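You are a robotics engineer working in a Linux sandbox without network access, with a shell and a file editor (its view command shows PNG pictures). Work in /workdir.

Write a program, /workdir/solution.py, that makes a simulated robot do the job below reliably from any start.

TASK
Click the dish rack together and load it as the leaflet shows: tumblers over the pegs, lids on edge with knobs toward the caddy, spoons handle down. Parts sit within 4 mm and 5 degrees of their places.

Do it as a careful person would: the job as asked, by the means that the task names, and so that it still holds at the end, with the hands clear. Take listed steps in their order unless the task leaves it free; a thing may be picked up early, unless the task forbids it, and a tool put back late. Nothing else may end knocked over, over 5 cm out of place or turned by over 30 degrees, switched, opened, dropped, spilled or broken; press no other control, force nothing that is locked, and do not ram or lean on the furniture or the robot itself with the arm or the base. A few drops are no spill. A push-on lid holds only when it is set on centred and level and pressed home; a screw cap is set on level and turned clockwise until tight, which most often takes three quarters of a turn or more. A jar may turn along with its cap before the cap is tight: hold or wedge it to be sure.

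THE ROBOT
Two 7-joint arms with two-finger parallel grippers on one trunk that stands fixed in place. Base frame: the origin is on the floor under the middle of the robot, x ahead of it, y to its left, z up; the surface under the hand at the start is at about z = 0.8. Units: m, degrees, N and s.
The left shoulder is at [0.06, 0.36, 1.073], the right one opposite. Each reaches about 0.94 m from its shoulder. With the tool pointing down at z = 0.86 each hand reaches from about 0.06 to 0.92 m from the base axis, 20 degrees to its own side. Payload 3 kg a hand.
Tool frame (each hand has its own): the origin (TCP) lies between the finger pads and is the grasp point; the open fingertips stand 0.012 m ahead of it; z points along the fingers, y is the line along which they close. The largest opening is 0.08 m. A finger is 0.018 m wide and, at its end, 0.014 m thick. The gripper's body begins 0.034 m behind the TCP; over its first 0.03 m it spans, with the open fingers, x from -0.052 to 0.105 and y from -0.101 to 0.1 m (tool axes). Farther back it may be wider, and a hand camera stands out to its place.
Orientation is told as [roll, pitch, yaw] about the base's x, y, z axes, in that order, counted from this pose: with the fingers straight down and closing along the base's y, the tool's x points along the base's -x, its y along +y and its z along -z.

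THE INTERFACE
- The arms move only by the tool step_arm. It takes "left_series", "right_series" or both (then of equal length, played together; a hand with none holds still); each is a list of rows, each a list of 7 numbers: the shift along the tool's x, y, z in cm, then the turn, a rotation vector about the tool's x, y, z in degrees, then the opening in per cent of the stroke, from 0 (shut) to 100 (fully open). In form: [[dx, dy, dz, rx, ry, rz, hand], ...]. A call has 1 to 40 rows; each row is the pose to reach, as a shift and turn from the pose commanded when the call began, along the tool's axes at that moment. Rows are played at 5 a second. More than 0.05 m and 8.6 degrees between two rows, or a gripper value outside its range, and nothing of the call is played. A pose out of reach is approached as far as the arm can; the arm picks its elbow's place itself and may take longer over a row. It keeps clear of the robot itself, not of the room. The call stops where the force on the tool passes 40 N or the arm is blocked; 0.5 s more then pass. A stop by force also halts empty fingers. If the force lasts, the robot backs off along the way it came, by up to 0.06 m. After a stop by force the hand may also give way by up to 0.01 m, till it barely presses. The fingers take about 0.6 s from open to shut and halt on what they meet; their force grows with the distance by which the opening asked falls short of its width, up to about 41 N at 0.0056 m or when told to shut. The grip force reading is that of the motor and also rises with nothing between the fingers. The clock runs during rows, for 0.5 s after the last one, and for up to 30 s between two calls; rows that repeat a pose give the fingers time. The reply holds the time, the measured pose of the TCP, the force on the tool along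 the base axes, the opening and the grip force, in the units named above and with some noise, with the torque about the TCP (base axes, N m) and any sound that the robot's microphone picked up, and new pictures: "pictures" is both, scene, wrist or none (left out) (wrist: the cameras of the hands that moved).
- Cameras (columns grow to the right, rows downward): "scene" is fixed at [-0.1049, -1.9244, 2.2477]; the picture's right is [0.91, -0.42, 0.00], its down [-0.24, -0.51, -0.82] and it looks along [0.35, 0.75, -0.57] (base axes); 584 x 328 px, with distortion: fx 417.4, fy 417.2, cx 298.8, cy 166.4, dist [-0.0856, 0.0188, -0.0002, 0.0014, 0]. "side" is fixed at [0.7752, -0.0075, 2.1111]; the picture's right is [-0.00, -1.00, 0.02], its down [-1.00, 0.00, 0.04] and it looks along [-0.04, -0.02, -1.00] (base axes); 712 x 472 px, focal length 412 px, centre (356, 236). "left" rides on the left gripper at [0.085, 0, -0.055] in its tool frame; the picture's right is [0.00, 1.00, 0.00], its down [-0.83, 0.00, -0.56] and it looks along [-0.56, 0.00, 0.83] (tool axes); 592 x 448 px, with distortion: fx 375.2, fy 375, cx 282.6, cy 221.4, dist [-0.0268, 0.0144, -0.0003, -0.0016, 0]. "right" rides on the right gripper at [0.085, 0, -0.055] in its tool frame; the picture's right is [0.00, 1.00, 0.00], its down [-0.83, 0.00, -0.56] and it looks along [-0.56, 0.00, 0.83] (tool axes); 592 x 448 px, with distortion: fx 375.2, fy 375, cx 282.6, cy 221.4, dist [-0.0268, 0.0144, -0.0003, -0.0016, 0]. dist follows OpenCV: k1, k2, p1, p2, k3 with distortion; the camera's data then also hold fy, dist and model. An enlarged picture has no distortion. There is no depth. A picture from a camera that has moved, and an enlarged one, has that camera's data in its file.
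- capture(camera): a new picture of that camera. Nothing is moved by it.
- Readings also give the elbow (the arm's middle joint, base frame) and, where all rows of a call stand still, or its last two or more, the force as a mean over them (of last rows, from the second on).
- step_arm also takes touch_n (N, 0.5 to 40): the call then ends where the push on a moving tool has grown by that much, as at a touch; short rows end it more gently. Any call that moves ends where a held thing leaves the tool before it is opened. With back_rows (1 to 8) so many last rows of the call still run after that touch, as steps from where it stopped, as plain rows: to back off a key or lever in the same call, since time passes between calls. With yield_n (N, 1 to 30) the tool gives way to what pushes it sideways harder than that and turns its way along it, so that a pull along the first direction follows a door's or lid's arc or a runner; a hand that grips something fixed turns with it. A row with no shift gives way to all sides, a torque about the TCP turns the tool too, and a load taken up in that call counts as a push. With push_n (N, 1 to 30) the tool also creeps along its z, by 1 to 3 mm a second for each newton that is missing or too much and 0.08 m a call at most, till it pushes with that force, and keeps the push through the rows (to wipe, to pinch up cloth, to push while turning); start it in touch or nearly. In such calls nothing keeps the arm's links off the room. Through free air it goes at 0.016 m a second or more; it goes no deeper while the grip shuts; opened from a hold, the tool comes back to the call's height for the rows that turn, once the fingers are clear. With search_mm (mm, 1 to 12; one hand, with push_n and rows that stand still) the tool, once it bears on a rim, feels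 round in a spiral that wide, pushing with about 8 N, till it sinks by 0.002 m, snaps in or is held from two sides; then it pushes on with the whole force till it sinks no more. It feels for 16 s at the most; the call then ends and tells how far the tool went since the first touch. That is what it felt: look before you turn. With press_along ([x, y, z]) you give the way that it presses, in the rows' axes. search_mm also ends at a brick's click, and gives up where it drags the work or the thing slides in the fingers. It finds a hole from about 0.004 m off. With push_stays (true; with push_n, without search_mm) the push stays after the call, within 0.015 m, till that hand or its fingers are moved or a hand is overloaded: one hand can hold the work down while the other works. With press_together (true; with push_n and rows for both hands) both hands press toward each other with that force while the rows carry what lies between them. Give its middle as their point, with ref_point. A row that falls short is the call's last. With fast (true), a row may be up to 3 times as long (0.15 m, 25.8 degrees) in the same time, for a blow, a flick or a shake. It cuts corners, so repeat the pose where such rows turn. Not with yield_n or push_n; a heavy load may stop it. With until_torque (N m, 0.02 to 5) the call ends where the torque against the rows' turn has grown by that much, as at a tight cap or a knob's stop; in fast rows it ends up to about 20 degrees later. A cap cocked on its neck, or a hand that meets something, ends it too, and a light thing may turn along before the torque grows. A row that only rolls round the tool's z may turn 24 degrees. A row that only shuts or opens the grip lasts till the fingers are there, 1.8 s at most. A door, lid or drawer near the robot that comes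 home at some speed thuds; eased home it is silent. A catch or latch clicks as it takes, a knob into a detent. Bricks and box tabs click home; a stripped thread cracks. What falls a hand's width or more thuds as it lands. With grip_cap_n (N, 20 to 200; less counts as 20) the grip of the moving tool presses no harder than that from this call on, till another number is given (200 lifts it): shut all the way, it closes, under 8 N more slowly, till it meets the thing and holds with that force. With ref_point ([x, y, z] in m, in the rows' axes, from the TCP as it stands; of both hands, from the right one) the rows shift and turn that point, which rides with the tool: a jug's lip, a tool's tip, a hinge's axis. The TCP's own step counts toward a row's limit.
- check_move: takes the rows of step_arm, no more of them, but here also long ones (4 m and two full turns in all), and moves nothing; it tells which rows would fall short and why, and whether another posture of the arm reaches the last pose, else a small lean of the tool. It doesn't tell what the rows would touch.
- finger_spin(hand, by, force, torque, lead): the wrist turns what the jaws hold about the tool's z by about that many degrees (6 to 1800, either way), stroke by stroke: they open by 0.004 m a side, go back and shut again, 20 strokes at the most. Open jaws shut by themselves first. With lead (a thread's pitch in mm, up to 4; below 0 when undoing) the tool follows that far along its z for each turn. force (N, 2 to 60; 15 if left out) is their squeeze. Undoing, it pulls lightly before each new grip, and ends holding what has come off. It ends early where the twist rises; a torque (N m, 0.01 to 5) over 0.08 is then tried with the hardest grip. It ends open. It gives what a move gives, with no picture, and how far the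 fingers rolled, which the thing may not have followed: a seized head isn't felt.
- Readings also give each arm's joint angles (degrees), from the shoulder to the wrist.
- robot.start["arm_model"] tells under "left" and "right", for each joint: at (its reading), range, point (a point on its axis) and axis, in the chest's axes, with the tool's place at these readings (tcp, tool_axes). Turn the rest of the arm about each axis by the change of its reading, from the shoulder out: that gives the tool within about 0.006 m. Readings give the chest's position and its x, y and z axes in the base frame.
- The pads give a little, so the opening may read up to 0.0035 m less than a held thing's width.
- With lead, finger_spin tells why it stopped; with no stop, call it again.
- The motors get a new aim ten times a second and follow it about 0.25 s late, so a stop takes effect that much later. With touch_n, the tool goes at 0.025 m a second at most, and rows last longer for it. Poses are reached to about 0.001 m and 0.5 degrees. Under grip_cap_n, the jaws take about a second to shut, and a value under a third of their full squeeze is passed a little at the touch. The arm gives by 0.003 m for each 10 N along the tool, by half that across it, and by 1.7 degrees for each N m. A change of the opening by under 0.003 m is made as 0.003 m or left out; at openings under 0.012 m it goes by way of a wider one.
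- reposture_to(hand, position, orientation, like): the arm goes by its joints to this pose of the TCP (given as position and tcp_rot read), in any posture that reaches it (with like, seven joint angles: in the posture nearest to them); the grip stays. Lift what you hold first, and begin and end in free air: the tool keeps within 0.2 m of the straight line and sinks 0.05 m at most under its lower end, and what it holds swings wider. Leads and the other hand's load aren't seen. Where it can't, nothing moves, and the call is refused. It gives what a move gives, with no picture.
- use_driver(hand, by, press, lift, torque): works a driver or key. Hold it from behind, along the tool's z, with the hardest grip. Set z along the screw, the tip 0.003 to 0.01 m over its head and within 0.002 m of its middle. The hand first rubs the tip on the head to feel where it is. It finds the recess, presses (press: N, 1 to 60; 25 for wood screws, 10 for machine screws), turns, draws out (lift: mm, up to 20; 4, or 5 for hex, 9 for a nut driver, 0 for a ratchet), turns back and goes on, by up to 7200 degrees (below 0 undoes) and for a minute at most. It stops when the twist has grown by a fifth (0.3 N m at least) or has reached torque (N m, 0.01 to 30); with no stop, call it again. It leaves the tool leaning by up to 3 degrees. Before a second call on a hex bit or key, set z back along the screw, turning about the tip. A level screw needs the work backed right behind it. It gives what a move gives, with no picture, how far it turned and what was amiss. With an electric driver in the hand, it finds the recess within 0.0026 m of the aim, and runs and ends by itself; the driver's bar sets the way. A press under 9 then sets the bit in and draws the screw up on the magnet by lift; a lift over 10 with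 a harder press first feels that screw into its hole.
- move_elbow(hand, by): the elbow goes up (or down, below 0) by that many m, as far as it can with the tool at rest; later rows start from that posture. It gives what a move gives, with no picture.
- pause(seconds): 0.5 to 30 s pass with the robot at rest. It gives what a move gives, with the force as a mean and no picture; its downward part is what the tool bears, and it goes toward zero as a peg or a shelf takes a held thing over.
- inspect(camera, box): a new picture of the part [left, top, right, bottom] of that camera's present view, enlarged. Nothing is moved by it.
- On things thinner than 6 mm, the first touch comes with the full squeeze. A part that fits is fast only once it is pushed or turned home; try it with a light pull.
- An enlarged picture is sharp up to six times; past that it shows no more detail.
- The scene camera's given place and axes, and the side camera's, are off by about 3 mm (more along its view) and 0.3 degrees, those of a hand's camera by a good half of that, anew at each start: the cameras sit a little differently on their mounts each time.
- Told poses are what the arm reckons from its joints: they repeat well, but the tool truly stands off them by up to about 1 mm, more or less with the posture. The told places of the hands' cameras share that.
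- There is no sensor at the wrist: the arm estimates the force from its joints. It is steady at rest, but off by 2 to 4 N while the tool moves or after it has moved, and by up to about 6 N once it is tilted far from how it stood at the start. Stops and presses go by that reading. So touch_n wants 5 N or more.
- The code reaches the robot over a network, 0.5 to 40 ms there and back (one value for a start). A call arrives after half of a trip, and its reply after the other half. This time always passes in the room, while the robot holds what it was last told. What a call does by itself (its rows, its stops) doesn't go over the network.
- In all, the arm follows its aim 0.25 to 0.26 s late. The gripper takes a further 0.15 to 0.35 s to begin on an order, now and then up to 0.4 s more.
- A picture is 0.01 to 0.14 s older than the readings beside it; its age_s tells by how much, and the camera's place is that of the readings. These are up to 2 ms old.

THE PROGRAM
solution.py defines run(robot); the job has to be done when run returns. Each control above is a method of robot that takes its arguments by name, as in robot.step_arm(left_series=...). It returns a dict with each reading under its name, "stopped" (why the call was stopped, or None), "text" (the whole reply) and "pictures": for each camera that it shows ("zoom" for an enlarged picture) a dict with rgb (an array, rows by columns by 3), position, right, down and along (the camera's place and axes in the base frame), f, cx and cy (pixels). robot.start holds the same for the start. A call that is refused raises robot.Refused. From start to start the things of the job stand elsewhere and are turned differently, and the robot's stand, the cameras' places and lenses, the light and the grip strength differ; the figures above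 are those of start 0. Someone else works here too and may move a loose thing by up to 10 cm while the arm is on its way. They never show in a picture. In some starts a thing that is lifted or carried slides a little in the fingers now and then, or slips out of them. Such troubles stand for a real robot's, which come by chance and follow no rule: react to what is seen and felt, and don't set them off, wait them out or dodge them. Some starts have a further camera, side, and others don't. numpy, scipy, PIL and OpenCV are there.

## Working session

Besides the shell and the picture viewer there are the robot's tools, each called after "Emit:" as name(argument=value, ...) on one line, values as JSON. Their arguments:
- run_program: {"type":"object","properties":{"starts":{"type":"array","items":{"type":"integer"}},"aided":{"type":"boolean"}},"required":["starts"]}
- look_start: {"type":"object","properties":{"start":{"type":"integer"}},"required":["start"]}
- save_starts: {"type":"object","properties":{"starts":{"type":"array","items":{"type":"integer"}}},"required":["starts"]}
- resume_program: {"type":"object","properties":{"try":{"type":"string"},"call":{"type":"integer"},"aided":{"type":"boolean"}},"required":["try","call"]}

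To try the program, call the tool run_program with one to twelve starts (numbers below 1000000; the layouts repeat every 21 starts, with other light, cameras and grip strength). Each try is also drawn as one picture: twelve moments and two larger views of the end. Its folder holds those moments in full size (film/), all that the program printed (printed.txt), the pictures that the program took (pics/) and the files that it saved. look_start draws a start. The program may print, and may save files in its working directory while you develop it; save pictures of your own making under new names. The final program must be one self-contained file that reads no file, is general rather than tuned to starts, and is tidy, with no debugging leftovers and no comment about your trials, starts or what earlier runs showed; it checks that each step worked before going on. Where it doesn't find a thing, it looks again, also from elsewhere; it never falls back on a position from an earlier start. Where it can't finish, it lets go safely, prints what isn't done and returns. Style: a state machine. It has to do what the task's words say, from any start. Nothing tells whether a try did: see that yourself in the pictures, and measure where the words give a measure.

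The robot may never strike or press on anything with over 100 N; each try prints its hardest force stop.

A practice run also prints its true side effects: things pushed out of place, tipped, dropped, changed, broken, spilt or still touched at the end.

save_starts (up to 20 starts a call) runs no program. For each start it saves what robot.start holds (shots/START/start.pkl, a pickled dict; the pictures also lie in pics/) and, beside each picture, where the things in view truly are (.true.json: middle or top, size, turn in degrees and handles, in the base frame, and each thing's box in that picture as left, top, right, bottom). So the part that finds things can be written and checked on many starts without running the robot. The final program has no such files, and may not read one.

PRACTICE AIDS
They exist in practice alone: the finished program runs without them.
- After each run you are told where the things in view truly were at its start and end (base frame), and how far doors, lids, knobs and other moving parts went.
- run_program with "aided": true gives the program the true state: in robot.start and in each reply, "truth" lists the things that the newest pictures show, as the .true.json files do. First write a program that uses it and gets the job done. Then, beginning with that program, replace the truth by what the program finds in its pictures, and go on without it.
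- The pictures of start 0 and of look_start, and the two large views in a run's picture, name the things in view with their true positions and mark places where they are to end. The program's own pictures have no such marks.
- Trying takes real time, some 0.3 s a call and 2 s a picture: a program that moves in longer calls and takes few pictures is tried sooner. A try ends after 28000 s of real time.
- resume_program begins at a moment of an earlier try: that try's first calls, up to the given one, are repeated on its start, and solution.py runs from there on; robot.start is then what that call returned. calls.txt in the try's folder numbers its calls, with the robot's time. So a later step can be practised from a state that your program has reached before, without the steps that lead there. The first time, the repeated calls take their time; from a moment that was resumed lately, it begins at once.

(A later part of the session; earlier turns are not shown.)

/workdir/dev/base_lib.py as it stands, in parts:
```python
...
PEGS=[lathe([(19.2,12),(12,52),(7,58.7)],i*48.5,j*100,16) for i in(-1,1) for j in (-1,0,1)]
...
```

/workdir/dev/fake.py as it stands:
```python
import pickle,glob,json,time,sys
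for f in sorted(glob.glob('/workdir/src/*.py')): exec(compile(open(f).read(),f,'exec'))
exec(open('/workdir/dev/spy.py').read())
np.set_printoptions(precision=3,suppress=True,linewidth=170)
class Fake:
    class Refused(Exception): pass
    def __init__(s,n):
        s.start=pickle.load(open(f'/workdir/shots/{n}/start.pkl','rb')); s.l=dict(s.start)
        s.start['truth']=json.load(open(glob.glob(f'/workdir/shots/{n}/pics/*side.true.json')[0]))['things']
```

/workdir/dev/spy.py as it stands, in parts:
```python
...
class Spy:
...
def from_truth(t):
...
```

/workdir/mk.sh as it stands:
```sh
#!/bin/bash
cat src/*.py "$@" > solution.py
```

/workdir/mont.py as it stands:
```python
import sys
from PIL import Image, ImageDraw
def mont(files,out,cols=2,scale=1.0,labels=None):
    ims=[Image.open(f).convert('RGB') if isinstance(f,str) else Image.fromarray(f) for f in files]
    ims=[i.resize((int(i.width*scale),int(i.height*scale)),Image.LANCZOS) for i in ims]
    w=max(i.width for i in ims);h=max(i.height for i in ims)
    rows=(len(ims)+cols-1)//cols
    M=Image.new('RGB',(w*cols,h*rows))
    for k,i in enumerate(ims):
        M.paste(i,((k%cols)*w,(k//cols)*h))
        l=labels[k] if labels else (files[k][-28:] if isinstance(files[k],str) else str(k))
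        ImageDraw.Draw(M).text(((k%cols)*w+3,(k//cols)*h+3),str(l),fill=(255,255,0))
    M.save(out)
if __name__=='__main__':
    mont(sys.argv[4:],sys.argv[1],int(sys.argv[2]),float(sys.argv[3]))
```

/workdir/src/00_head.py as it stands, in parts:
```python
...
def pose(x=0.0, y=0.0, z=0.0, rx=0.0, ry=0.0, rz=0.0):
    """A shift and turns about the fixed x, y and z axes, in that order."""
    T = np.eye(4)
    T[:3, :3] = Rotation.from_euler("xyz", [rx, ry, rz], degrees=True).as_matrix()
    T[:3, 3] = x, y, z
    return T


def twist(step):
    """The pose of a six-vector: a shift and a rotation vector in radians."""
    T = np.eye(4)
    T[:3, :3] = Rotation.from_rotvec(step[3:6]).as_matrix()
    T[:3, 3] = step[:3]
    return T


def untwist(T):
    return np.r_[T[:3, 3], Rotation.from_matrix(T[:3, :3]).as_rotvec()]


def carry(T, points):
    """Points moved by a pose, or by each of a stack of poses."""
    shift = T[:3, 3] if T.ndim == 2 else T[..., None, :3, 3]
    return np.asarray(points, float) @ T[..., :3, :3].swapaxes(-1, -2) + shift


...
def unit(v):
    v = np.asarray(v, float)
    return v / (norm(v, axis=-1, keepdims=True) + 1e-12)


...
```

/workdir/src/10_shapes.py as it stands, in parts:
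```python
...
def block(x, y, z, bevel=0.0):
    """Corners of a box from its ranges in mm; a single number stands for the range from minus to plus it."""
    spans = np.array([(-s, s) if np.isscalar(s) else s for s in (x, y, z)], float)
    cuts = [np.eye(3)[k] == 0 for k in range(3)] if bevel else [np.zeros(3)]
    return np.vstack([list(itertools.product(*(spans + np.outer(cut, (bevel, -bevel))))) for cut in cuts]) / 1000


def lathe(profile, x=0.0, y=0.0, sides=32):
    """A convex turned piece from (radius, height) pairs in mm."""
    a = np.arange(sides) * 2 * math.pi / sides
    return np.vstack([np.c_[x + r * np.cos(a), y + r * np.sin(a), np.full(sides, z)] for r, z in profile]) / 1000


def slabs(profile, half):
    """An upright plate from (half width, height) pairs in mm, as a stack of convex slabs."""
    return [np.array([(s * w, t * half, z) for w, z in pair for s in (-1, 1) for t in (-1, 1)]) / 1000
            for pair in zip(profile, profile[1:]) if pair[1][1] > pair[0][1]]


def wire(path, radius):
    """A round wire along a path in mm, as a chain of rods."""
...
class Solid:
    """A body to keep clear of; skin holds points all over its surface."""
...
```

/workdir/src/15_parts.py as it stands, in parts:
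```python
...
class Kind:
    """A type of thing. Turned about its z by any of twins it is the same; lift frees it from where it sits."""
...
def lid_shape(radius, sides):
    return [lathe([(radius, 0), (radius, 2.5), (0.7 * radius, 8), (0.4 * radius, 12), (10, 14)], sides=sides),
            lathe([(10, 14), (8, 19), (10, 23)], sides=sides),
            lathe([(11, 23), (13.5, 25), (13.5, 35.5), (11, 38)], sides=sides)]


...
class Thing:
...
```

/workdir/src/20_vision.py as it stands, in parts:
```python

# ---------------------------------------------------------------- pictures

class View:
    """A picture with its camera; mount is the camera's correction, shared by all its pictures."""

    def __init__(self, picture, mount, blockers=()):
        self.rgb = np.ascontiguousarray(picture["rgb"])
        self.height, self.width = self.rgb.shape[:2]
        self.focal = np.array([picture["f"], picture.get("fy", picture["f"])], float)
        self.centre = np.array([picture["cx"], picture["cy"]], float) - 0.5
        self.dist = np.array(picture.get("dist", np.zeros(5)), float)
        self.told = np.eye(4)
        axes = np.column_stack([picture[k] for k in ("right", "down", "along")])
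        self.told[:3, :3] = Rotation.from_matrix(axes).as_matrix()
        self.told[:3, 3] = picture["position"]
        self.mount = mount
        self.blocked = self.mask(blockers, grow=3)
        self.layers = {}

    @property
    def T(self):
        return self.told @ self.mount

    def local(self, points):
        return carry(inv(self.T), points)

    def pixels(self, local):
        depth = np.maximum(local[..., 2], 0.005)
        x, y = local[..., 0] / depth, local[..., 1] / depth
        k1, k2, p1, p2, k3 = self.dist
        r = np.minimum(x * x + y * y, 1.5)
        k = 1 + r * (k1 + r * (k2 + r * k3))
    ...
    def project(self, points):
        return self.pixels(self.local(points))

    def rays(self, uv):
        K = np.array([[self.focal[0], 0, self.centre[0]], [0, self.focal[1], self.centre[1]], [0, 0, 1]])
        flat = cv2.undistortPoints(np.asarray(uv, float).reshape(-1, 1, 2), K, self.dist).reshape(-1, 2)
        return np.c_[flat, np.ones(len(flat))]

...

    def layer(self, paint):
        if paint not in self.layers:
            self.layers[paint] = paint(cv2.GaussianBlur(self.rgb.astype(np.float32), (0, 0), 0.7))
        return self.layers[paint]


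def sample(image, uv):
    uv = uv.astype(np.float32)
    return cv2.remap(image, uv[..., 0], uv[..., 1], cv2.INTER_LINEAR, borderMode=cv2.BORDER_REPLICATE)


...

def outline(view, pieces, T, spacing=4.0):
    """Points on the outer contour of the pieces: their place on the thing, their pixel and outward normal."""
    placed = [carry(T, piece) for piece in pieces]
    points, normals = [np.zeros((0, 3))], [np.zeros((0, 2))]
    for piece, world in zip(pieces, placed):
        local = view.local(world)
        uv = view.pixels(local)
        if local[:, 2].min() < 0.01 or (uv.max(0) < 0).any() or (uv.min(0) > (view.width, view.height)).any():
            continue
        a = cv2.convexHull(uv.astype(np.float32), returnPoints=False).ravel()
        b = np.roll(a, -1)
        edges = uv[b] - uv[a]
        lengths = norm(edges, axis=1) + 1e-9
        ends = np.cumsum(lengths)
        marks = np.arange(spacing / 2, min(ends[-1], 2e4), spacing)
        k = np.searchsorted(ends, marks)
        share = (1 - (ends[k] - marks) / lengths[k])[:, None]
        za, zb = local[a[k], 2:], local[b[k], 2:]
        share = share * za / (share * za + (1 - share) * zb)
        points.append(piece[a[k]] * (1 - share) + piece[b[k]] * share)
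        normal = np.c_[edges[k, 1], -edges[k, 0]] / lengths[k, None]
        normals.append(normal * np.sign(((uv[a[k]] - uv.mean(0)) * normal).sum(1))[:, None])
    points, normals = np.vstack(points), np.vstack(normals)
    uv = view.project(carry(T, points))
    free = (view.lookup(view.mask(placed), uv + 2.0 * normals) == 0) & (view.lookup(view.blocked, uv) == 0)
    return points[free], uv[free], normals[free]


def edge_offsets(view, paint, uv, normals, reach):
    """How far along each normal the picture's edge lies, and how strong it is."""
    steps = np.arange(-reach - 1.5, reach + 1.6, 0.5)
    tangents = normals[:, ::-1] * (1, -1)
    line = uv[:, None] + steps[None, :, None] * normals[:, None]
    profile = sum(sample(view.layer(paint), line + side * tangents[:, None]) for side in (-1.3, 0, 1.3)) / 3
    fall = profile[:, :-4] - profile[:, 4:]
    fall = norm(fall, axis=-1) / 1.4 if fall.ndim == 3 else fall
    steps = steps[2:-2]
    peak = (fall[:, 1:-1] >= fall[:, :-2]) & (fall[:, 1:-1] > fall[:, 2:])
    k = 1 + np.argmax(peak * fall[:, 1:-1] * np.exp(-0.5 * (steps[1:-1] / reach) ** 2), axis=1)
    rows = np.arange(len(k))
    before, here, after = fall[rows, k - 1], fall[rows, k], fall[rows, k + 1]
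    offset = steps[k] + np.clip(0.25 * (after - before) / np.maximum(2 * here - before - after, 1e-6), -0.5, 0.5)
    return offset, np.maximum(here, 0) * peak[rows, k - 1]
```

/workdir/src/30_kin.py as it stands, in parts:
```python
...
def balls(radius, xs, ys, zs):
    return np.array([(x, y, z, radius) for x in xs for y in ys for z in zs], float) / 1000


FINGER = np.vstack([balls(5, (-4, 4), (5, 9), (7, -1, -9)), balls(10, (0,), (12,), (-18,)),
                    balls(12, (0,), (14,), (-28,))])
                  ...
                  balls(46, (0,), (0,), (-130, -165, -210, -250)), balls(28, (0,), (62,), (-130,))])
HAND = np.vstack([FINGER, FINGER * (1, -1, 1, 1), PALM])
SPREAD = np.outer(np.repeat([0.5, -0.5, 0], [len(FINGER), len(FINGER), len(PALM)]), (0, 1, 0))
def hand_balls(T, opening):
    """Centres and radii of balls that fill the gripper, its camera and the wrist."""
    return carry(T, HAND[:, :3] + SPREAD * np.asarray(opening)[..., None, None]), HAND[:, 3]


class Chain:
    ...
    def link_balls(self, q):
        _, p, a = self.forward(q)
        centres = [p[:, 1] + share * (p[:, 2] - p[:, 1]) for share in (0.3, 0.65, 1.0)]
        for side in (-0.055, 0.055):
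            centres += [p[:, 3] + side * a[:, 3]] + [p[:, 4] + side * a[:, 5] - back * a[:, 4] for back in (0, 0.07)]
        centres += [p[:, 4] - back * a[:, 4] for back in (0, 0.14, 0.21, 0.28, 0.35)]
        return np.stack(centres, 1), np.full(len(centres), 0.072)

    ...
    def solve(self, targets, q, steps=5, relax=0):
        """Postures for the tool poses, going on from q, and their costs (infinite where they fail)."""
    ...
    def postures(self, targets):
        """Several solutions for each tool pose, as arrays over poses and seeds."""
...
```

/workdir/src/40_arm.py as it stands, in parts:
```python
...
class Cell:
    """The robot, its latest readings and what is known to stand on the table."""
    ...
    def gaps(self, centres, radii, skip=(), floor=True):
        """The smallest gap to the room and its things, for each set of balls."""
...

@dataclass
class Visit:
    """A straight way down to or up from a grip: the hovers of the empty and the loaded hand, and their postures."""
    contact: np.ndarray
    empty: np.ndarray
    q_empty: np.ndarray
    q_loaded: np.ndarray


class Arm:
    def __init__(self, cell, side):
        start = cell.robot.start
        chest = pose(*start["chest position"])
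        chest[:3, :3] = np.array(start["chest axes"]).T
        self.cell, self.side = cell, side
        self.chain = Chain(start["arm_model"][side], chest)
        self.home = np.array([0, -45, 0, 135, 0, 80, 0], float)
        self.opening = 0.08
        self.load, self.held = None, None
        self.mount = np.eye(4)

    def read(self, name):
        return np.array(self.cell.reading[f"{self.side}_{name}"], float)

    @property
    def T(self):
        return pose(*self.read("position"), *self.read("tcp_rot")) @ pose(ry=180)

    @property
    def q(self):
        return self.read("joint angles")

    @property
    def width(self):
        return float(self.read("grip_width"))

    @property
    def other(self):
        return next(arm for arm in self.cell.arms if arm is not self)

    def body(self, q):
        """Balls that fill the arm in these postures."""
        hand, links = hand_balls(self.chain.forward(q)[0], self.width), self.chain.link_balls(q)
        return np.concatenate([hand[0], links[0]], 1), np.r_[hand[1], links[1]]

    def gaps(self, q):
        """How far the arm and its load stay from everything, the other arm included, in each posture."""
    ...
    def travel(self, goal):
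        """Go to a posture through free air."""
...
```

```bash
cd /workdir && python3 - <<'E'
s=open('src/30_kin.py').read()
old=s[s.index("        centres = [p[:, 1] + share"):s.index("        return np.stack(centres, 1)")]
s=s.replace(old,'''        forearm = a[:, 4] * ((p[:, 3] - p[:, 4]) * a[:, 4]).sum(1, keepdims=True)
        centres = [p[:, 1] + share * (p[:, 2] - p[:, 1]) for share in (0.3, 0.65, 1.0)]
        for side in (-0.055, 0.055):
            centres += [p[:, 3] + side * a[:, 3]] + [p[:, 4] + side * a[:, 5] + share * forearm for share in (0, 0.18)]
        centres += [p[:, 4] + share * forearm for share in (0, 0.36, 0.54, 0.72, 0.9)]
''')
open('src/30_kin.py','w').write(s)
s=open('src/10_shapes.py').read()
s+='''
    def hides(self, eye, points):
        """Which points lie behind the body, seen from the eye."""
        here = eye.astype(np.float32) @ self.planes[:3] + self.planes[3]
        rise = points.astype(np.float32) @ self.planes[:3] + self.planes[3] - here + 1e-9
        crossing = -here / rise
        enter = np.maximum.reduceat(np.where(rise < 0, crossing, 0), self.starts, axis=1)
        leave = np.minimum.reduceat(np.where(rise > 0, crossing, 1), self.starts, axis=1)
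        return (np.maximum(enter, 0) < np.minimum(leave, 0.995)).any(1)
'''
open('src/10_shapes.py','w').write(s)

s=open('src/20_vision.py').read()
a=s.index('class View'); b=s.index('    @property')
s=s[:a]+'''class View:
    """A picture of a hand camera, with the balls of the robot that may stand in it."""

    def __init__(self, picture, arm, balls):
        self.rgb = np.ascontiguousarray(picture["rgb"])
        self.height, self.width = self.rgb.shape[:2]
        self.focal = np.array([picture["f"], picture.get("fy", picture["f"])], float)
        self.centre = np.array([picture["cx"], picture["cy"]], float) - 0.5
        self.dist = np.array(picture.get("dist", np.zeros(5)), float)
        self.told = np.eye(4)
        axes = np.column_stack([picture[k] for k in ("right", "down", "along")])
        self.told[:3, :3] = Rotation.from_matrix(axes).as_matrix()
        self.told[:3, 3] = picture["position"]
        self.arm = arm
        self.layers = {}
        self.robot_depth = np.full((self.height, self.width), np.inf, np.float32)
        centres, radii = self.local(balls[0]), balls[1] + 0.003
        for k in np.argsort(-centres[:, 2]):
            if centres[k, 2] > 0:
                self.fill(self.robot_depth, centres[k] + radii[k] * GLOBE, centres[k, 2])

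'''+s[b:]
s=s.replace("self.told @ self.mount","self.told @ self.arm.mount")
a=s.index('    def rays'); b=s.index('    def layer')
s=s[:a]+'''    def fill(self, image, local, value):
        corners = cv2.convexHull(np.round(np.clip(self.pixels(local), -2e4, 2e4) * 8).astype(np.int32))
        cv2.fillConvexPoly(image, corners, float(value), shift=3)

    def lookup(self, image, uv):
        u, v = np.moveaxis(np.round(np.clip(uv, 0, (self.width - 1, self.height - 1))).astype(int), -1, 0)
        return image[v, u]

    def sees(self, points, things=()):
        """Which points are in the picture and hidden neither by the robot nor by these things."""
        local = self.local(points)
        uv = self.pixels(local)
        seen = (local[..., 2] > 0.02) & (uv > 3).all(-1) & (uv < (self.width - 4, self.height - 4)).all(-1)
        seen &= self.lookup(self.robot_depth, uv) > local[..., 2]
        for thing in things:
            seen[seen] = ~thing.hides(self.T[:3, 3], points[seen])
        return seen

'''+s[b:]
s=s.replace("# ---------------------------------------------------------------- pictures\n",'''# ---------------------------------------------------------------- pictures

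GLOBE = unit([p for p in itertools.product(range(-2, 3), repeat=3) if any(p)])

''')
a=s.index('def outline'); b=s.index('def edge_offsets')
s=s[:a]+'''def outline(view, pieces, T, others, spacing=3.0):
    """Visible points on the outer contour of the pieces: their place on the thing and their normal in the picture."""
    points, normals = [np.zeros((0, 3))], [np.zeros((0, 2))]
    covered = np.zeros((view.height, view.width), np.uint8)
    eye = inv(view.T) @ T
    for piece in pieces:
        local = carry(eye, piece)
        uv = view.pixels(local)
        if local[:, 2].min() < 0.01 or (uv.max(0) < 0).any() or (uv.min(0) > (view.width, view.height)).any():
            continue
        view.fill(covered, local, 1)
        a = cv2.convexHull(uv.astype(np.float32), returnPoints=False).ravel()
        b = np.roll(a, -1)
        edges = uv[b] - uv[a]
        lengths = norm(edges, axis=1) + 1e-9
        ends = np.cumsum(lengths)
        marks = np.arange(spacing / 2, min(ends[-1], 2e4), spacing)
        k = np.searchsorted(ends, marks)
        share = (1 - (ends[k] - marks) / lengths[k])[:, None]
        za, zb = local[a[k], 2:], local[b[k], 2:]
        share = share * za / (share * za + (1 - share) * zb)
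        points.append(piece[a[k]] * (1 - share) + piece[b[k]] * share)
        normal = np.c_[edges[k, 1], -edges[k, 0]] / lengths[k, None]
        normals.append(normal * np.sign(((uv[a[k]] - uv.mean(0)) * normal).sum(1))[:, None])
    points, normals = np.vstack(points), np.vstack(normals)
    outer = view.lookup(covered, view.pixels(carry(eye, points)) + 2.0 * normals) == 0
    outer[outer] = view.sees(carry(T, points[outer]), others)
    return points[outer], normals[outer]


'''+s[b:]
s+='''

@dataclass
class Match:
    """A fitted pose, the share of its contour that the pictures bear out, and the contour points in view."""
    T: np.ndarray
    support: float
    points: int


def fit(views, marks, start, slack, others=(), frame=None):
    """Move a thing from its start pose till its marks lie on the edges in the pictures.

    slack tells how far (m) and by how much (degrees) it may be off, along and about the axes of the frame.
    """
    frame = start if frame is None else frame
    sigma = np.r_[slack[:3], np.radians(slack[3:])] + 1e-7
    offset, share, count = np.zeros(6), 0.0, 0

    def placed(step):
        return frame @ twist(step) @ inv(frame) @ start

    for reach_m in (0.006, 0.003, 0.0015, 0.0):
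        T, rows, misses, weights = placed(offset), [], [], []
        probes = [placed(offset + step) for step in 1e-5 * np.eye(6)]
        for view, (pieces, paint) in itertools.product(views, marks):
            points, normals = outline(view, pieces, T, others)
            if len(points) < 6:
                continue
            local = view.local(carry(T, points))
            uv = view.pixels(local)
            reach = float(np.clip(reach_m * view.focal[0] / np.median(local[:, 2]), 2.5, 14))
            miss, strength = edge_offsets(view, paint, uv, normals, reach)
            rows.append(np.stack([((view.project(carry(P, points)) - uv) * normals).sum(1) for P in probes], 1) * 1e5)
            misses.append(miss)
            weights.append(np.c_[np.clip(strength / 0.04 - 0.3, 0, 1), np.full(len(miss), reach / 3.5)])
        if not rows:
            return Match(start, 0.0, 0)
        J, miss, (weight, scale) = np.vstack(rows), np.concatenate(misses), np.vstack(weights).T
        step = np.zeros(6)
        for _ in range(8):
            w = 0.1 * weight / (scale ** 2 + (miss - J @ step) ** 2)
            step = np.linalg.solve(J.T * w @ J + np.diag(sigma ** -2), J.T * w @ miss - offset / sigma ** 2)
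        offset = offset + step
        share, count = float(np.mean(weight * (np.abs(miss - J @ step) < 1.0))), len(miss)
    return Match(placed(offset), share, count)


# ---------------------------------------------------------------- the table seen from above

class Plan:
    """A grid over the table, in which pictures are redrawn as if seen from straight above."""

    def __init__(self, grain, low=(0.36, -0.92), high=(1.2, 0.66)):
        self.grain, self.low = grain, np.array(low)
        self.xy = np.stack(np.meshgrid(*(np.arange(a, b, grain) for a, b in zip(low, high)), indexing="ij"), -1)

    def redraw(self, view, image, height):
        points = np.dstack([self.xy, np.full(self.xy.shape[:2], TABLE + height)])
        steep = view.T[2, 3] - TABLE > 0.6 * norm(points - view.T[:3, 3], axis=-1)
        return sample(image, view.project(points)), view.sees(points) & steep


def grain_matches(plan, first, second):
    """Places where a patch of the table's grain lies in two redrawn pictures."""
    (a, seen_a), (b, seen_b) = first, second
    both = cv2.erode((seen_a & seen_b).astype(np.uint8), np.ones((37, 37)), borderValue=0)
    pairs = []
    for i, j in np.argwhere(both[::28, ::28]) * 28:
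        score = cv2.matchTemplate(b[i - 18:i + 19, j - 18:j + 19], a[i - 11:i + 12, j - 11:j + 12],
                                  cv2.TM_CCOEFF_NORMED)
        u, v = np.unravel_index(score.argmax(), score.shape)
        if score[u, v] > 0.75 and 0 < u < 14 and 0 < v < 14:
            peak = score[u - 1:u + 2, v - 1:v + 2]
            slope = np.array([peak[2, 1] - peak[0, 1], peak[1, 2] - peak[1, 0]]) / 2
            skew = (peak[0, 2] + peak[2, 0] - peak[0, 0] - peak[2, 2]) / 4
            bend = np.array([[2 * peak[1, 1] - peak[0, 1] - peak[2, 1], skew],
                             [skew, 2 * peak[1, 1] - peak[1, 0] - peak[1, 2]]])
            if np.linalg.eigvalsh(bend)[0] > 0.04:
                pairs.append((plan.xy[i, j], plan.xy[i, j] + plan.grain * (np.linalg.solve(bend, slope) + (u - 7, v - 7))))
    return np.array(pairs).reshape(-1, 2, 2)


def calibrate(views, arms):
    """Correct the cameras' mounts so that all pictures agree on where the table's grain lies."""
    plan = Plan(0.0012)
    drawn = [plan.redraw(view, view.layer(dark), 0.0) for view in views]
    unknowns = 6 * (len(arms) + len(views))
    rows, misses = [np.zeros((0, unknowns))], [np.zeros(0)]
    for a, b in itertools.combinations(range(len(views)), 2):
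        pairs = grain_matches(plan, drawn[a], drawn[b])
        J = np.zeros((len(pairs), 2, unknowns))
        for k, spots, sign in ((a, pairs[:, 0], 1), (b, pairs[:, 1], -1)):
            rays = views[k].local(np.c_[spots, np.full(len(spots), TABLE)])
            for n, step in enumerate(1e-5 * np.eye(6)):
                T = views[k].T @ twist(step)
                along = rays @ T[:3, :3].T
                moved = T[:2, 3] + along[:, :2] * (TABLE - T[2, 3]) / along[:, 2:]
                for first in (arms.index(views[k].arm), len(arms) + k):
                    J[:, :, 6 * first + n] += sign * (moved - spots) * 1e5
        rows.append(J.reshape(-1, unknowns))
        misses.append((pairs[:, 1] - pairs[:, 0]).ravel())
    J, miss = np.vstack(rows), np.concatenate(misses)
    sigma = np.r_[np.tile(np.repeat([0.0018, 0.003], 3), len(arms)), np.tile(np.repeat([0.0003, 0.0004], 3), len(views))]
    fix = np.zeros(unknowns)
    for scale in np.geomspace(0.003, 0.0003, 10):
        w = 0.3 * scale ** 2 / (scale ** 2 + (miss - J @ fix) ** 2) ** 2
        fix = np.linalg.solve(J.T * w @ J + np.diag(sigma ** -2), J.T * w @ miss)
    for k, arm in enumerate(arms):
        arm.mount = arm.mount @ twist(fix[6 * k:6 * k + 6])
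    return fix.reshape(-1, 6), miss, miss - J @ fix
'''
open('src/20_vision.py','w').write(s)

s=open('src/15_parts.py').read()
s+='''
    def hides(self, eye, points):
        T = inv(self.T)
        return self.kind.solid.hides(carry(T, eye), carry(T, points))
'''
open('src/15_parts.py','w').write(s)
s=open('src/40_arm.py').read()
s+='''
    # -- looking

    def look(self):
        picture = self.cell.robot.capture(camera=self.side)["pictures"][self.side]
        own, theirs = hand_balls(self.T, self.width), self.other.body(self.other.q)
        fingers = 2 * len(FINGER)
        return View(picture, self, (np.vstack([own[0][:fingers], theirs[0][0]]), np.r_[own[1][:fingers], theirs[1]]))

    def viewpoint(self, target, stances):
        """The best posture to look at a point from; stances are (distance, azimuth, elevation, roll, handicap)."""
        cameras = np.array([pose(*target, ry=90 + elevation, rz=azimuth) @ pose(z=-distance, rz=90 + roll)
                            for distance, azimuth, elevation, roll, _ in stances])
        q, cost = self.chain.postures(cameras @ inv(CAMERA))
        cost = (cost + np.array(stances)[:, 4:] + np.abs(q - self.q).max(-1) / 400).ravel()
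        for k in np.argsort(cost)[:np.isfinite(cost).sum()]:
            if self.gaps(q.reshape(-1, 7)[k])[0] > 0.02:
                return q.reshape(-1, 7)[k]
        return None
'''
open('src/40_arm.py','w').write(s)
s=open('src/30_kin.py').read()
s=s.replace("HAND = np.vstack","CAMERA = pose(0.085, 0, -0.055, ry=-34.2) @ pose(rz=90)\nHAND = np.vstack")
open('src/30_kin.py','w').write(s)
E
python3 - <<'E'
import os; os.chdir('/workdir')
exec(open('dev/fake.py').read())
print(CAMERA)
r=Fake(3); cell=Cell(r); L,R=cell.arms
p=r.start['pictures']['right']; v=View(p,R,hand_balls(R.T,R.width)); print(inv(R.T)@v.told)
print(R.viewpoint((0.6,-0.3,0.8),[(0.4,0,55.8,0,0)]))
E
```

```text
[[ 0.    -0.827 -0.562  0.085]
 [ 1.     0.     0.     0.   ]
 [ 0.    -0.562  0.827 -0.055]
 [ 0.     0.     0.     1.   ]]
[[ 0.001 -0.827 -0.563  0.086]
 [ 1.     0.001  0.001 -0.001]
 [-0.    -0.563  0.827 -0.055]
 [ 0.     0.     0.     1.   ]]
[ 12.814 -25.285  -3.977 143.816  -1.933  61.43   10.141]
```

```bash
cd /workdir && cat > src/25_marks.py <<'E'


# ---------------------------------------------------------------- what the parts look like

def rounded(x, y, radius, profile):
    """A box with rounded corners from (inset, height) pairs in mm."""
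    return np.vstack([lathe([(radius - inset, z) for inset, z in profile], sx * (x - radius), sy * (y - radius), 16)
                      for sx in (-1, 1) for sy in (-1, 1)])


HOOP = [(24, 19), (27.5, 60.5), (29.5, 64.4), (33.3, 67.1), (43.5, 67.1), (47.4, 64.2), (48.9, 60.6), (54.1, 19)]
HOOPS = [rod for y in LID_SLOTS for side in (-1, 1) for foot, flare in ((8.2, 0), (-6, -7.5))
         for rod in wire([(side * x, y + foot + flare * (z - 19) / 48, z) for x, z in HOOP], 2.4)]
BOWL = carry(pose(0, 0.002, 0.1355, rx=90), lathe([(22.5, -0.5), (22.5, 1), (12, 5)]) * (15.5 / 22.5, 1, 1))

MARKS = {
    BASE: [([lathe(PEG, x, y, 16) for x, y in PEGS], pale),
           ([rounded(110, 180, 10, [(1, 7), (0, 9), (0, 26), (2, 28)])], dark)],
    PANEL: [(slabs(PANEL_EDGE, 5), pale)],
    BASKET: [(HOOPS, pale), ([rounded(110, 180, 10, [(2, 67), (0, 69), (0, 73), (2, 75)]),
                              rounded(108, 178, 10, [(0, 14), (0, 70)])], dark)],
    TUMBLER: [([lathe(CUP)], colour), ([lathe([(22.1, 77.7), (19.5, 80)])], colour)],
    CADDY: [([block(102.5, 18.5, (0, 85))], pale)],
    SPOON: [([block(7, 5, (0, 92), 1.2)], red), ([BOWL], colour)],
    **{kind: [(lid_shape(radius, 48), colour), (lid_shape(radius, 32)[1:], dark)]
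       for kind, radius in ((LARGE_LID, 75), (SMALL_LID, 60))},
}
E
cat >> dev/spy.py <<'E'
def rpy6(T): return np.round(T[:3,3]*1000,1), np.round(Rotation.from_matrix(T[:3,:3]).as_euler('xyz',degrees=True),1)
def overlay(view, items, name=None, gain=0.7):
    im=(255*(view.rgb/255.)**gain).astype(np.uint8); im=cv2.resize(im,None,fx=2,fy=2,interpolation=cv2.INTER_CUBIC)
    for kind,T,others in items:
        for (pieces,paint),col in zip(MARKS[kind],[(0,255,0),(255,0,255),(255,255,0)]):
            P,n=outline(view,pieces,T,others)
            for u,v in view.project(carry(T,P))*2+0.5: cv2.circle(im,(int(round(u*4)),int(round(v*4))),3,col,-1,cv2.LINE_AA,2)
    im=np.ascontiguousarray(im[::-1,::-1])
    if name: cv2.imwrite(name,im[...,::-1],[cv2.IMWRITE_JPEG_QUALITY,88])
    return im
def pack(v):
    d=dict(v.__dict__); d['arm']=v.arm.side; d['layers']={}; d['mount']=v.arm.mount; d['robot_depth']=v.robot_depth.astype(np.float16); return d
def unpack(d,arms):
    v=View.__new__(View); v.__dict__.update(d); v.arm=[a for a in arms if a.side==d['arm']][0]; v.layers={}; v.robot_depth=v.robot_depth.astype(np.float32); return v
SURVEY = {
    "left": [((0.55, 0.33), 0.46, 0, 70, 0), ((0.86, 0.33), 0.50, 10, 62, 180), ((0.83, 0.08), 0.50, -25, 55, 0),
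             ((0.55, 0.10), 0.42, -80, 68, 0), ((0.68, 0.27), 0.36, 0, 80, 90)],
    "right": [((0.57, -0.52), 0.46, 0, 70, 0), ((0.80, -0.52), 0.46, -10, 65, 180), ((0.83, -0.18), 0.50, 25, 55, 0),
              ((0.57, -0.15), 0.42, 80, 68, 0), ((0.62, -0.33), 0.36, 0, 80, -90)],
}
FOG = Kind("unseen things", Solid([block((380, 1200), (-900, 640), (0, 160)), block((950, 1200), (-900, -150), (0, 320))], 0.3))
def survey(cell):
    keep=cell.things; cell.things=[Thing(FOG,pose(z=TABLE))]; views=[]
    for arm in cell.arms:
        arm.other.travel(arm.other.home)
        for xy,d,az,el,roll in SURVEY[arm.side]:
            q=arm.viewpoint((*xy,TABLE),[(d,az,el,roll+r,abs(r)/30) for r in (0,-30,30,-60,60)])
            if q is None: print('no viewpoint',xy); continue
            arm.travel(q); views.append(arm.look())
    cell.things=keep
    return views
E
cat > dev/e6.py <<'E'
def run(robot):
    cell=Cell(Spy(robot,quiet=True))
    views=survey(cell)
    tr=cell.robot.capture(camera='side').get('truth')
    _pickle.dump(dict(views=[pack(v) for v in views],truth=tr,start={k:v for k,v in robot.start.items() if k!='pictures'}),open('survey.pkl','wb'))
    t=_time.time(); fix,a,b=calibrate(views,cell.arms); print(len(a),np.median(abs(a)),np.median(abs(b)),_time.time()-t); print(np.round(fix*np.repeat([1000,57.3],3),2))
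E
./mk.sh dev/spy.py dev/e6.py; python3 -c "import solution"
```

```text
(no output)
```

Emit:
run_program(starts=[3,6], aided=true)

```text
start 3: the program ran to its end; ended at 27 s after 23 calls; force stops 0; side effects: none; picture: runs/010_start3/film.png
truly, at the start (base frame, m): rack base middle [0.797, -0.098, 0.829], turned -163.0 degrees; small tumbler middle [0.467, -0.405, 0.844], turned -91.0 degrees; small tumbler middle [0.464, -0.51, 0.844], turned -91.0 degrees; small tumbler middle [0.461, -0.615, 0.844], turned -91.0 degrees; small tumbler middle [0.562, -0.408, 0.844], turned -91.0 degrees; small tumbler middle [0.559, -0.513, 0.844], turned -91.0 degrees; small tumbler middle [0.556, -0.618, 0.844], turned -91.0 degrees; rack basket middle [0.726, 0.358, 0.837], turned 177.0 degrees; large washed lid middle [0.856, -0.43, 0.823], turned -91.0 degrees; large washed lid middle [0.851, -0.615, 0.823], turned -91.0 degrees; small washed lid middle [0.686, -0.431, 0.823], turned -91.0 degrees; small washed lid middle [0.682, -0.596, 0.823], turned -91.0 degrees; spoon caddy middle [0.517, 0.431, 0.842], turned -63.0 degrees; red-handled spoon middle [0.5, 0.044, 0.805], turned 92.0 degrees; red-handled spoon middle [0.526, -0.021, 0.805], turned 100.0 degrees; red-handled spoon middle [0.516, -0.099, 0.805], turned 99.0 degrees
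truly, at the end (base frame, m): rack base middle [0.797, -0.098, 0.829], turned -163.0 degrees; small tumbler middle [0.467, -0.405, 0.844], turned -91.0 degrees; small tumbler middle [0.464, -0.51, 0.844], turned -91.0 degrees; small tumbler middle [0.461, -0.615, 0.844], turned -91.0 degrees; small tumbler middle [0.562, -0.408, 0.844], turned -91.0 degrees; small tumbler middle [0.559, -0.513, 0.844], turned -91.0 degrees; small tumbler middle [0.556, -0.618, 0.844], turned -91.0 degrees; rack basket middle [0.726, 0.358, 0.837], turned 177.0 degrees; large washed lid middle [0.856, -0.43, 0.823], turned -91.0 degrees; large washed lid middle [0.851, -0.615, 0.823], turned -91.0 degrees; small washed lid middle [0.686, -0.431, 0.823], turned -91.0 degrees; small washed lid middle [0.682, -0.596, 0.823], turned -91.0 degrees; spoon caddy middle [0.517, 0.431, 0.842], turned -63.0 degrees; red-handled spoon middle [0.5, 0.044, 0.805], turned 92.0 degrees; red-handled spoon middle [0.526, -0.021, 0.805], turned 100.0 degrees; red-handled spoon middle [0.516, -0.099, 0.805], turned 99.0 degrees
1422 0.001341342875361442 7.346382012408384e-05 1.8001222610473633
[[ 0.21  0.38  1.49  0.14 -0.24 -0.05]
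 [ 0.34 -0.85 -1.09 -0.14 -0.05  0.12]
 [-0.2  -0.22 -0.    0.01 -0.01  0.  ]
 [-0.15 -0.29  0.17  0.02 -0.01 -0.  ]
 [ 0.12  0.12  0.02  0.    0.01  0.01]
 [ 0.17  0.31 -0.03 -0.02  0.    0.  ]
 [ 0.06  0.09 -0.12 -0.01 -0.   -0.01]
 [-0.2  -0.04  0.04  0.   -0.01  0.  ]
 [-0.4  -0.08 -0.08 -0.   -0.02  0.  ]
 [ 0.11  0.22 -0.15  0.01  0.01 -0.  ]
 [ 0.34  0.13  0.01 -0.02  0.02  0.  ]
 [ 0.15 -0.25  0.15  0.01  0.01 -0.  ]]

start 6: the program ran to its end; ended at 27 s after 23 calls; force stops 0; side effects: none; picture: runs/010_start6/film.png
truly, at the start (base frame, m): rack base middle [0.884, -0.117, 0.829], turned 109.0 degrees; small tumbler middle [0.457, -0.474, 0.844], turned -91.0 degrees; small tumbler middle [0.455, -0.579, 0.844], turned -91.0 degrees; small tumbler middle [0.452, -0.684, 0.844], turned -91.0 degrees; small tumbler middle [0.552, -0.476, 0.844], turned -91.0 degrees; small tumbler middle [0.55, -0.581, 0.844], turned -91.0 degrees; small tumbler middle [0.547, -0.686, 0.844], turned -91.0 degrees; rack basket middle [0.906, 0.239, 0.837], turned 75.0 degrees; large washed lid middle [0.846, -0.497, 0.823], turned -91.0 degrees; large washed lid middle [0.856, -0.678, 0.823], turned 84.0 degrees; small washed lid middle [0.676, -0.499, 0.823], turned -91.0 degrees; small washed lid middle [0.656, -0.693, 0.823], turned -94.0 degrees; spoon caddy middle [0.527, 0.317, 0.842], turned 164.0 degrees; red-handled spoon middle [0.538, -0.071, 0.805], turned 94.0 degrees; red-handled spoon middle [0.547, -0.143, 0.805], turned 85.0 degrees; red-handled spoon middle [0.509, -0.21, 0.805], turned 89.0 degrees
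truly, at the end (base frame, m): rack base middle [0.884, -0.117, 0.829], turned 109.0 degrees; small tumbler middle [0.457, -0.474, 0.844], turned -91.0 degrees; small tumbler middle [0.455, -0.579, 0.844], turned -91.0 degrees; small tumbler middle [0.452, -0.684, 0.844], turned -91.0 degrees; small tumbler middle [0.552, -0.476, 0.844], turned -91.0 degrees; small tumbler middle [0.55, -0.581, 0.844], turned -91.0 degrees; small tumbler middle [0.547, -0.686, 0.844], turned -91.0 degrees; rack basket middle [0.906, 0.239, 0.837], turned 75.0 degrees; large washed lid middle [0.846, -0.497, 0.823], turned -91.0 degrees; large washed lid middle [0.856, -0.678, 0.823], turned 84.0 degrees; small washed lid middle [0.676, -0.499, 0.823], turned -91.0 degrees; small washed lid middle [0.656, -0.693, 0.823], turned -94.0 degrees; spoon caddy middle [0.527, 0.317, 0.842], turned 164.0 degrees; red-handled spoon middle [0.538, -0.071, 0.805], turned 94.0 degrees; red-handled spoon middle [0.547, -0.143, 0.805], turned 85.0 degrees; red-handled spoon middle [0.509, -0.21, 0.805], turned 89.0 degrees
2064 0.0020863925814628634 4.8862391880478365e-05 1.9162144660949707
[[ 0.52  1.33  1.42  0.17  0.1   0.02]
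 [-0.21  0.01  1.23 -0.08 -0.38  0.18]
 [ 0.31  0.23  0.2  -0.01  0.02  0.  ]
 [ 0.23  0.62  0.01 -0.03  0.01  0.02]
 [-0.18 -0.28 -0.04  0.01 -0.01 -0.01]
 [-0.11 -0.58  0.01  0.03 -0.02 -0.  ]
 [-0.23  0.04 -0.14  0.   -0.01 -0.02]
 [ 0.37 -0.12 -0.09  0.01  0.03 -0.01]
 [ 0.55 -0.04 -0.07  0.01  0.02 -0.  ]
 [-0.33  0.1   0.21 -0.   -0.03  0.  ]
 [-0.4   0.17 -0.12 -0.03 -0.03  0.  ]
 [-0.2  -0.1   0.1   0.01 -0.01  0.01]]
```

```bash
cd /workdir && cat >> dev/fake.py <<'E'
from mont import mont
def load(path):
    d=pickle.load(open(path,'rb'))
    class R: start=d['start']
    cell=Cell(R); views=[unpack(v,cell.arms) for v in d['views']]
    return cell,views,d
E
cat > dev/t4.py <<'E'
import sys; sys.path.insert(0,'.')
exec(open('dev/fake.py').read())
cell,views,d=load('runs/010_start3/survey.pkl'); calibrate(views,cell.arms)
things=[from_truth(t) for t in d['truth']]
n=np.array([0.98498,-0.17267,0]); o=np.array([0.46956,0.19458,0.824])
things+=[Thing(PANEL,pose(*(o+n*k),rz=80.06)) for k in (0.005,0.075)]
for th in things:
    t=time.time()
    m=fit(views,MARKS[th.kind],th.T,(0.005,0.005,0.002,1,1,3),[x for x in things if x is not th],frame=pose(*carry(th.T,th.kind.solid.middle)))
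    print(th.kind.name,(carry(m.T,th.kind.solid.middle)-carry(th.T,th.kind.solid.middle))*1000,np.degrees(untwist(m.T@inv(th.T))[3:]),round(m.support,2),m.points,'%.2fs'%(time.time()-t)); th.T=m.T
ims=[overlay(v,[(t.kind,t.T,[x for x in things if x is not t]) for t in things]) for v in views]
mont([ims[k] for k in (0,3,5,8)],'v/a.png',2,0.8)
mont([v.rgb[::-1,::-1].copy() for v in views],'v/b.png',4,0.7)
E
python3 dev/t4.py
```

```text
base [ 0.834 -0.219  2.209] [ 0.038 -0.164 -0.182] 0.84 2294 0.17s
tumbler [ 0.311 -0.355 -0.86 ] [ 0.088 -0.114  0.101] 0.73 284 0.06s
tumbler [ 0.623 -0.867  0.469] [-0.219 -0.108  0.249] 0.86 157 0.05s
tumbler [ 1.028 -0.802 -0.395] [-0.188 -0.072  0.   ] 0.87 116 0.05s
tumbler [ 0.717  0.358 -1.111] [ 0.02  -0.024 -0.134] 0.83 254 0.06s
tumbler [ 0.818 -0.508 -0.443] [-0.191 -0.208  0.246] 0.76 225 0.06s
tumbler [ 1.442 -0.343 -0.329] [-0.235 -0.335 -0.15 ] 0.86 126 0.05s
basket [-0.683  0.359 -0.19 ] [ 0.053 -0.233  0.008] 0.89 3803 0.44s
large lid [ 1.56  -0.8    1.101] [ 0.337  0.121 -0.444] 0.87 643 0.10s
large lid [ 1.836 -1.22   1.919] [ 0.257  0.338 -0.051] 0.92 297 0.07s
small lid [ 0.964 -0.635  0.132] [ 0.072 -0.582  0.125] 0.9 595 0.09s
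small lid [ 0.666 -0.939  1.539] [ 0.051 -0.102 -0.089] 0.92 290 0.07s
caddy [-0.5   -0.292  1.03 ] [-0.15  -0.142  0.208] 1.0 299 0.03s
spoon [ 0.056 -0.121 -0.977] [-0.233  0.443 -0.747] 0.64 282 0.08s
spoon [-1.075 -0.044 -0.755] [-0.393  0.245 -1.083] 0.54 363 0.08s
spoon [-0.705 -0.863 -1.641] [ 0.012 -0.289 -0.093] 0.58 287 0.07s
panel [ 0.6    0.553 -0.298] [-0.032  0.071  0.089] 0.71 757 0.09s
panel [0.735 0.527 0.063] [-0.122 -0.412  0.145] 0.67 772 0.09s
```

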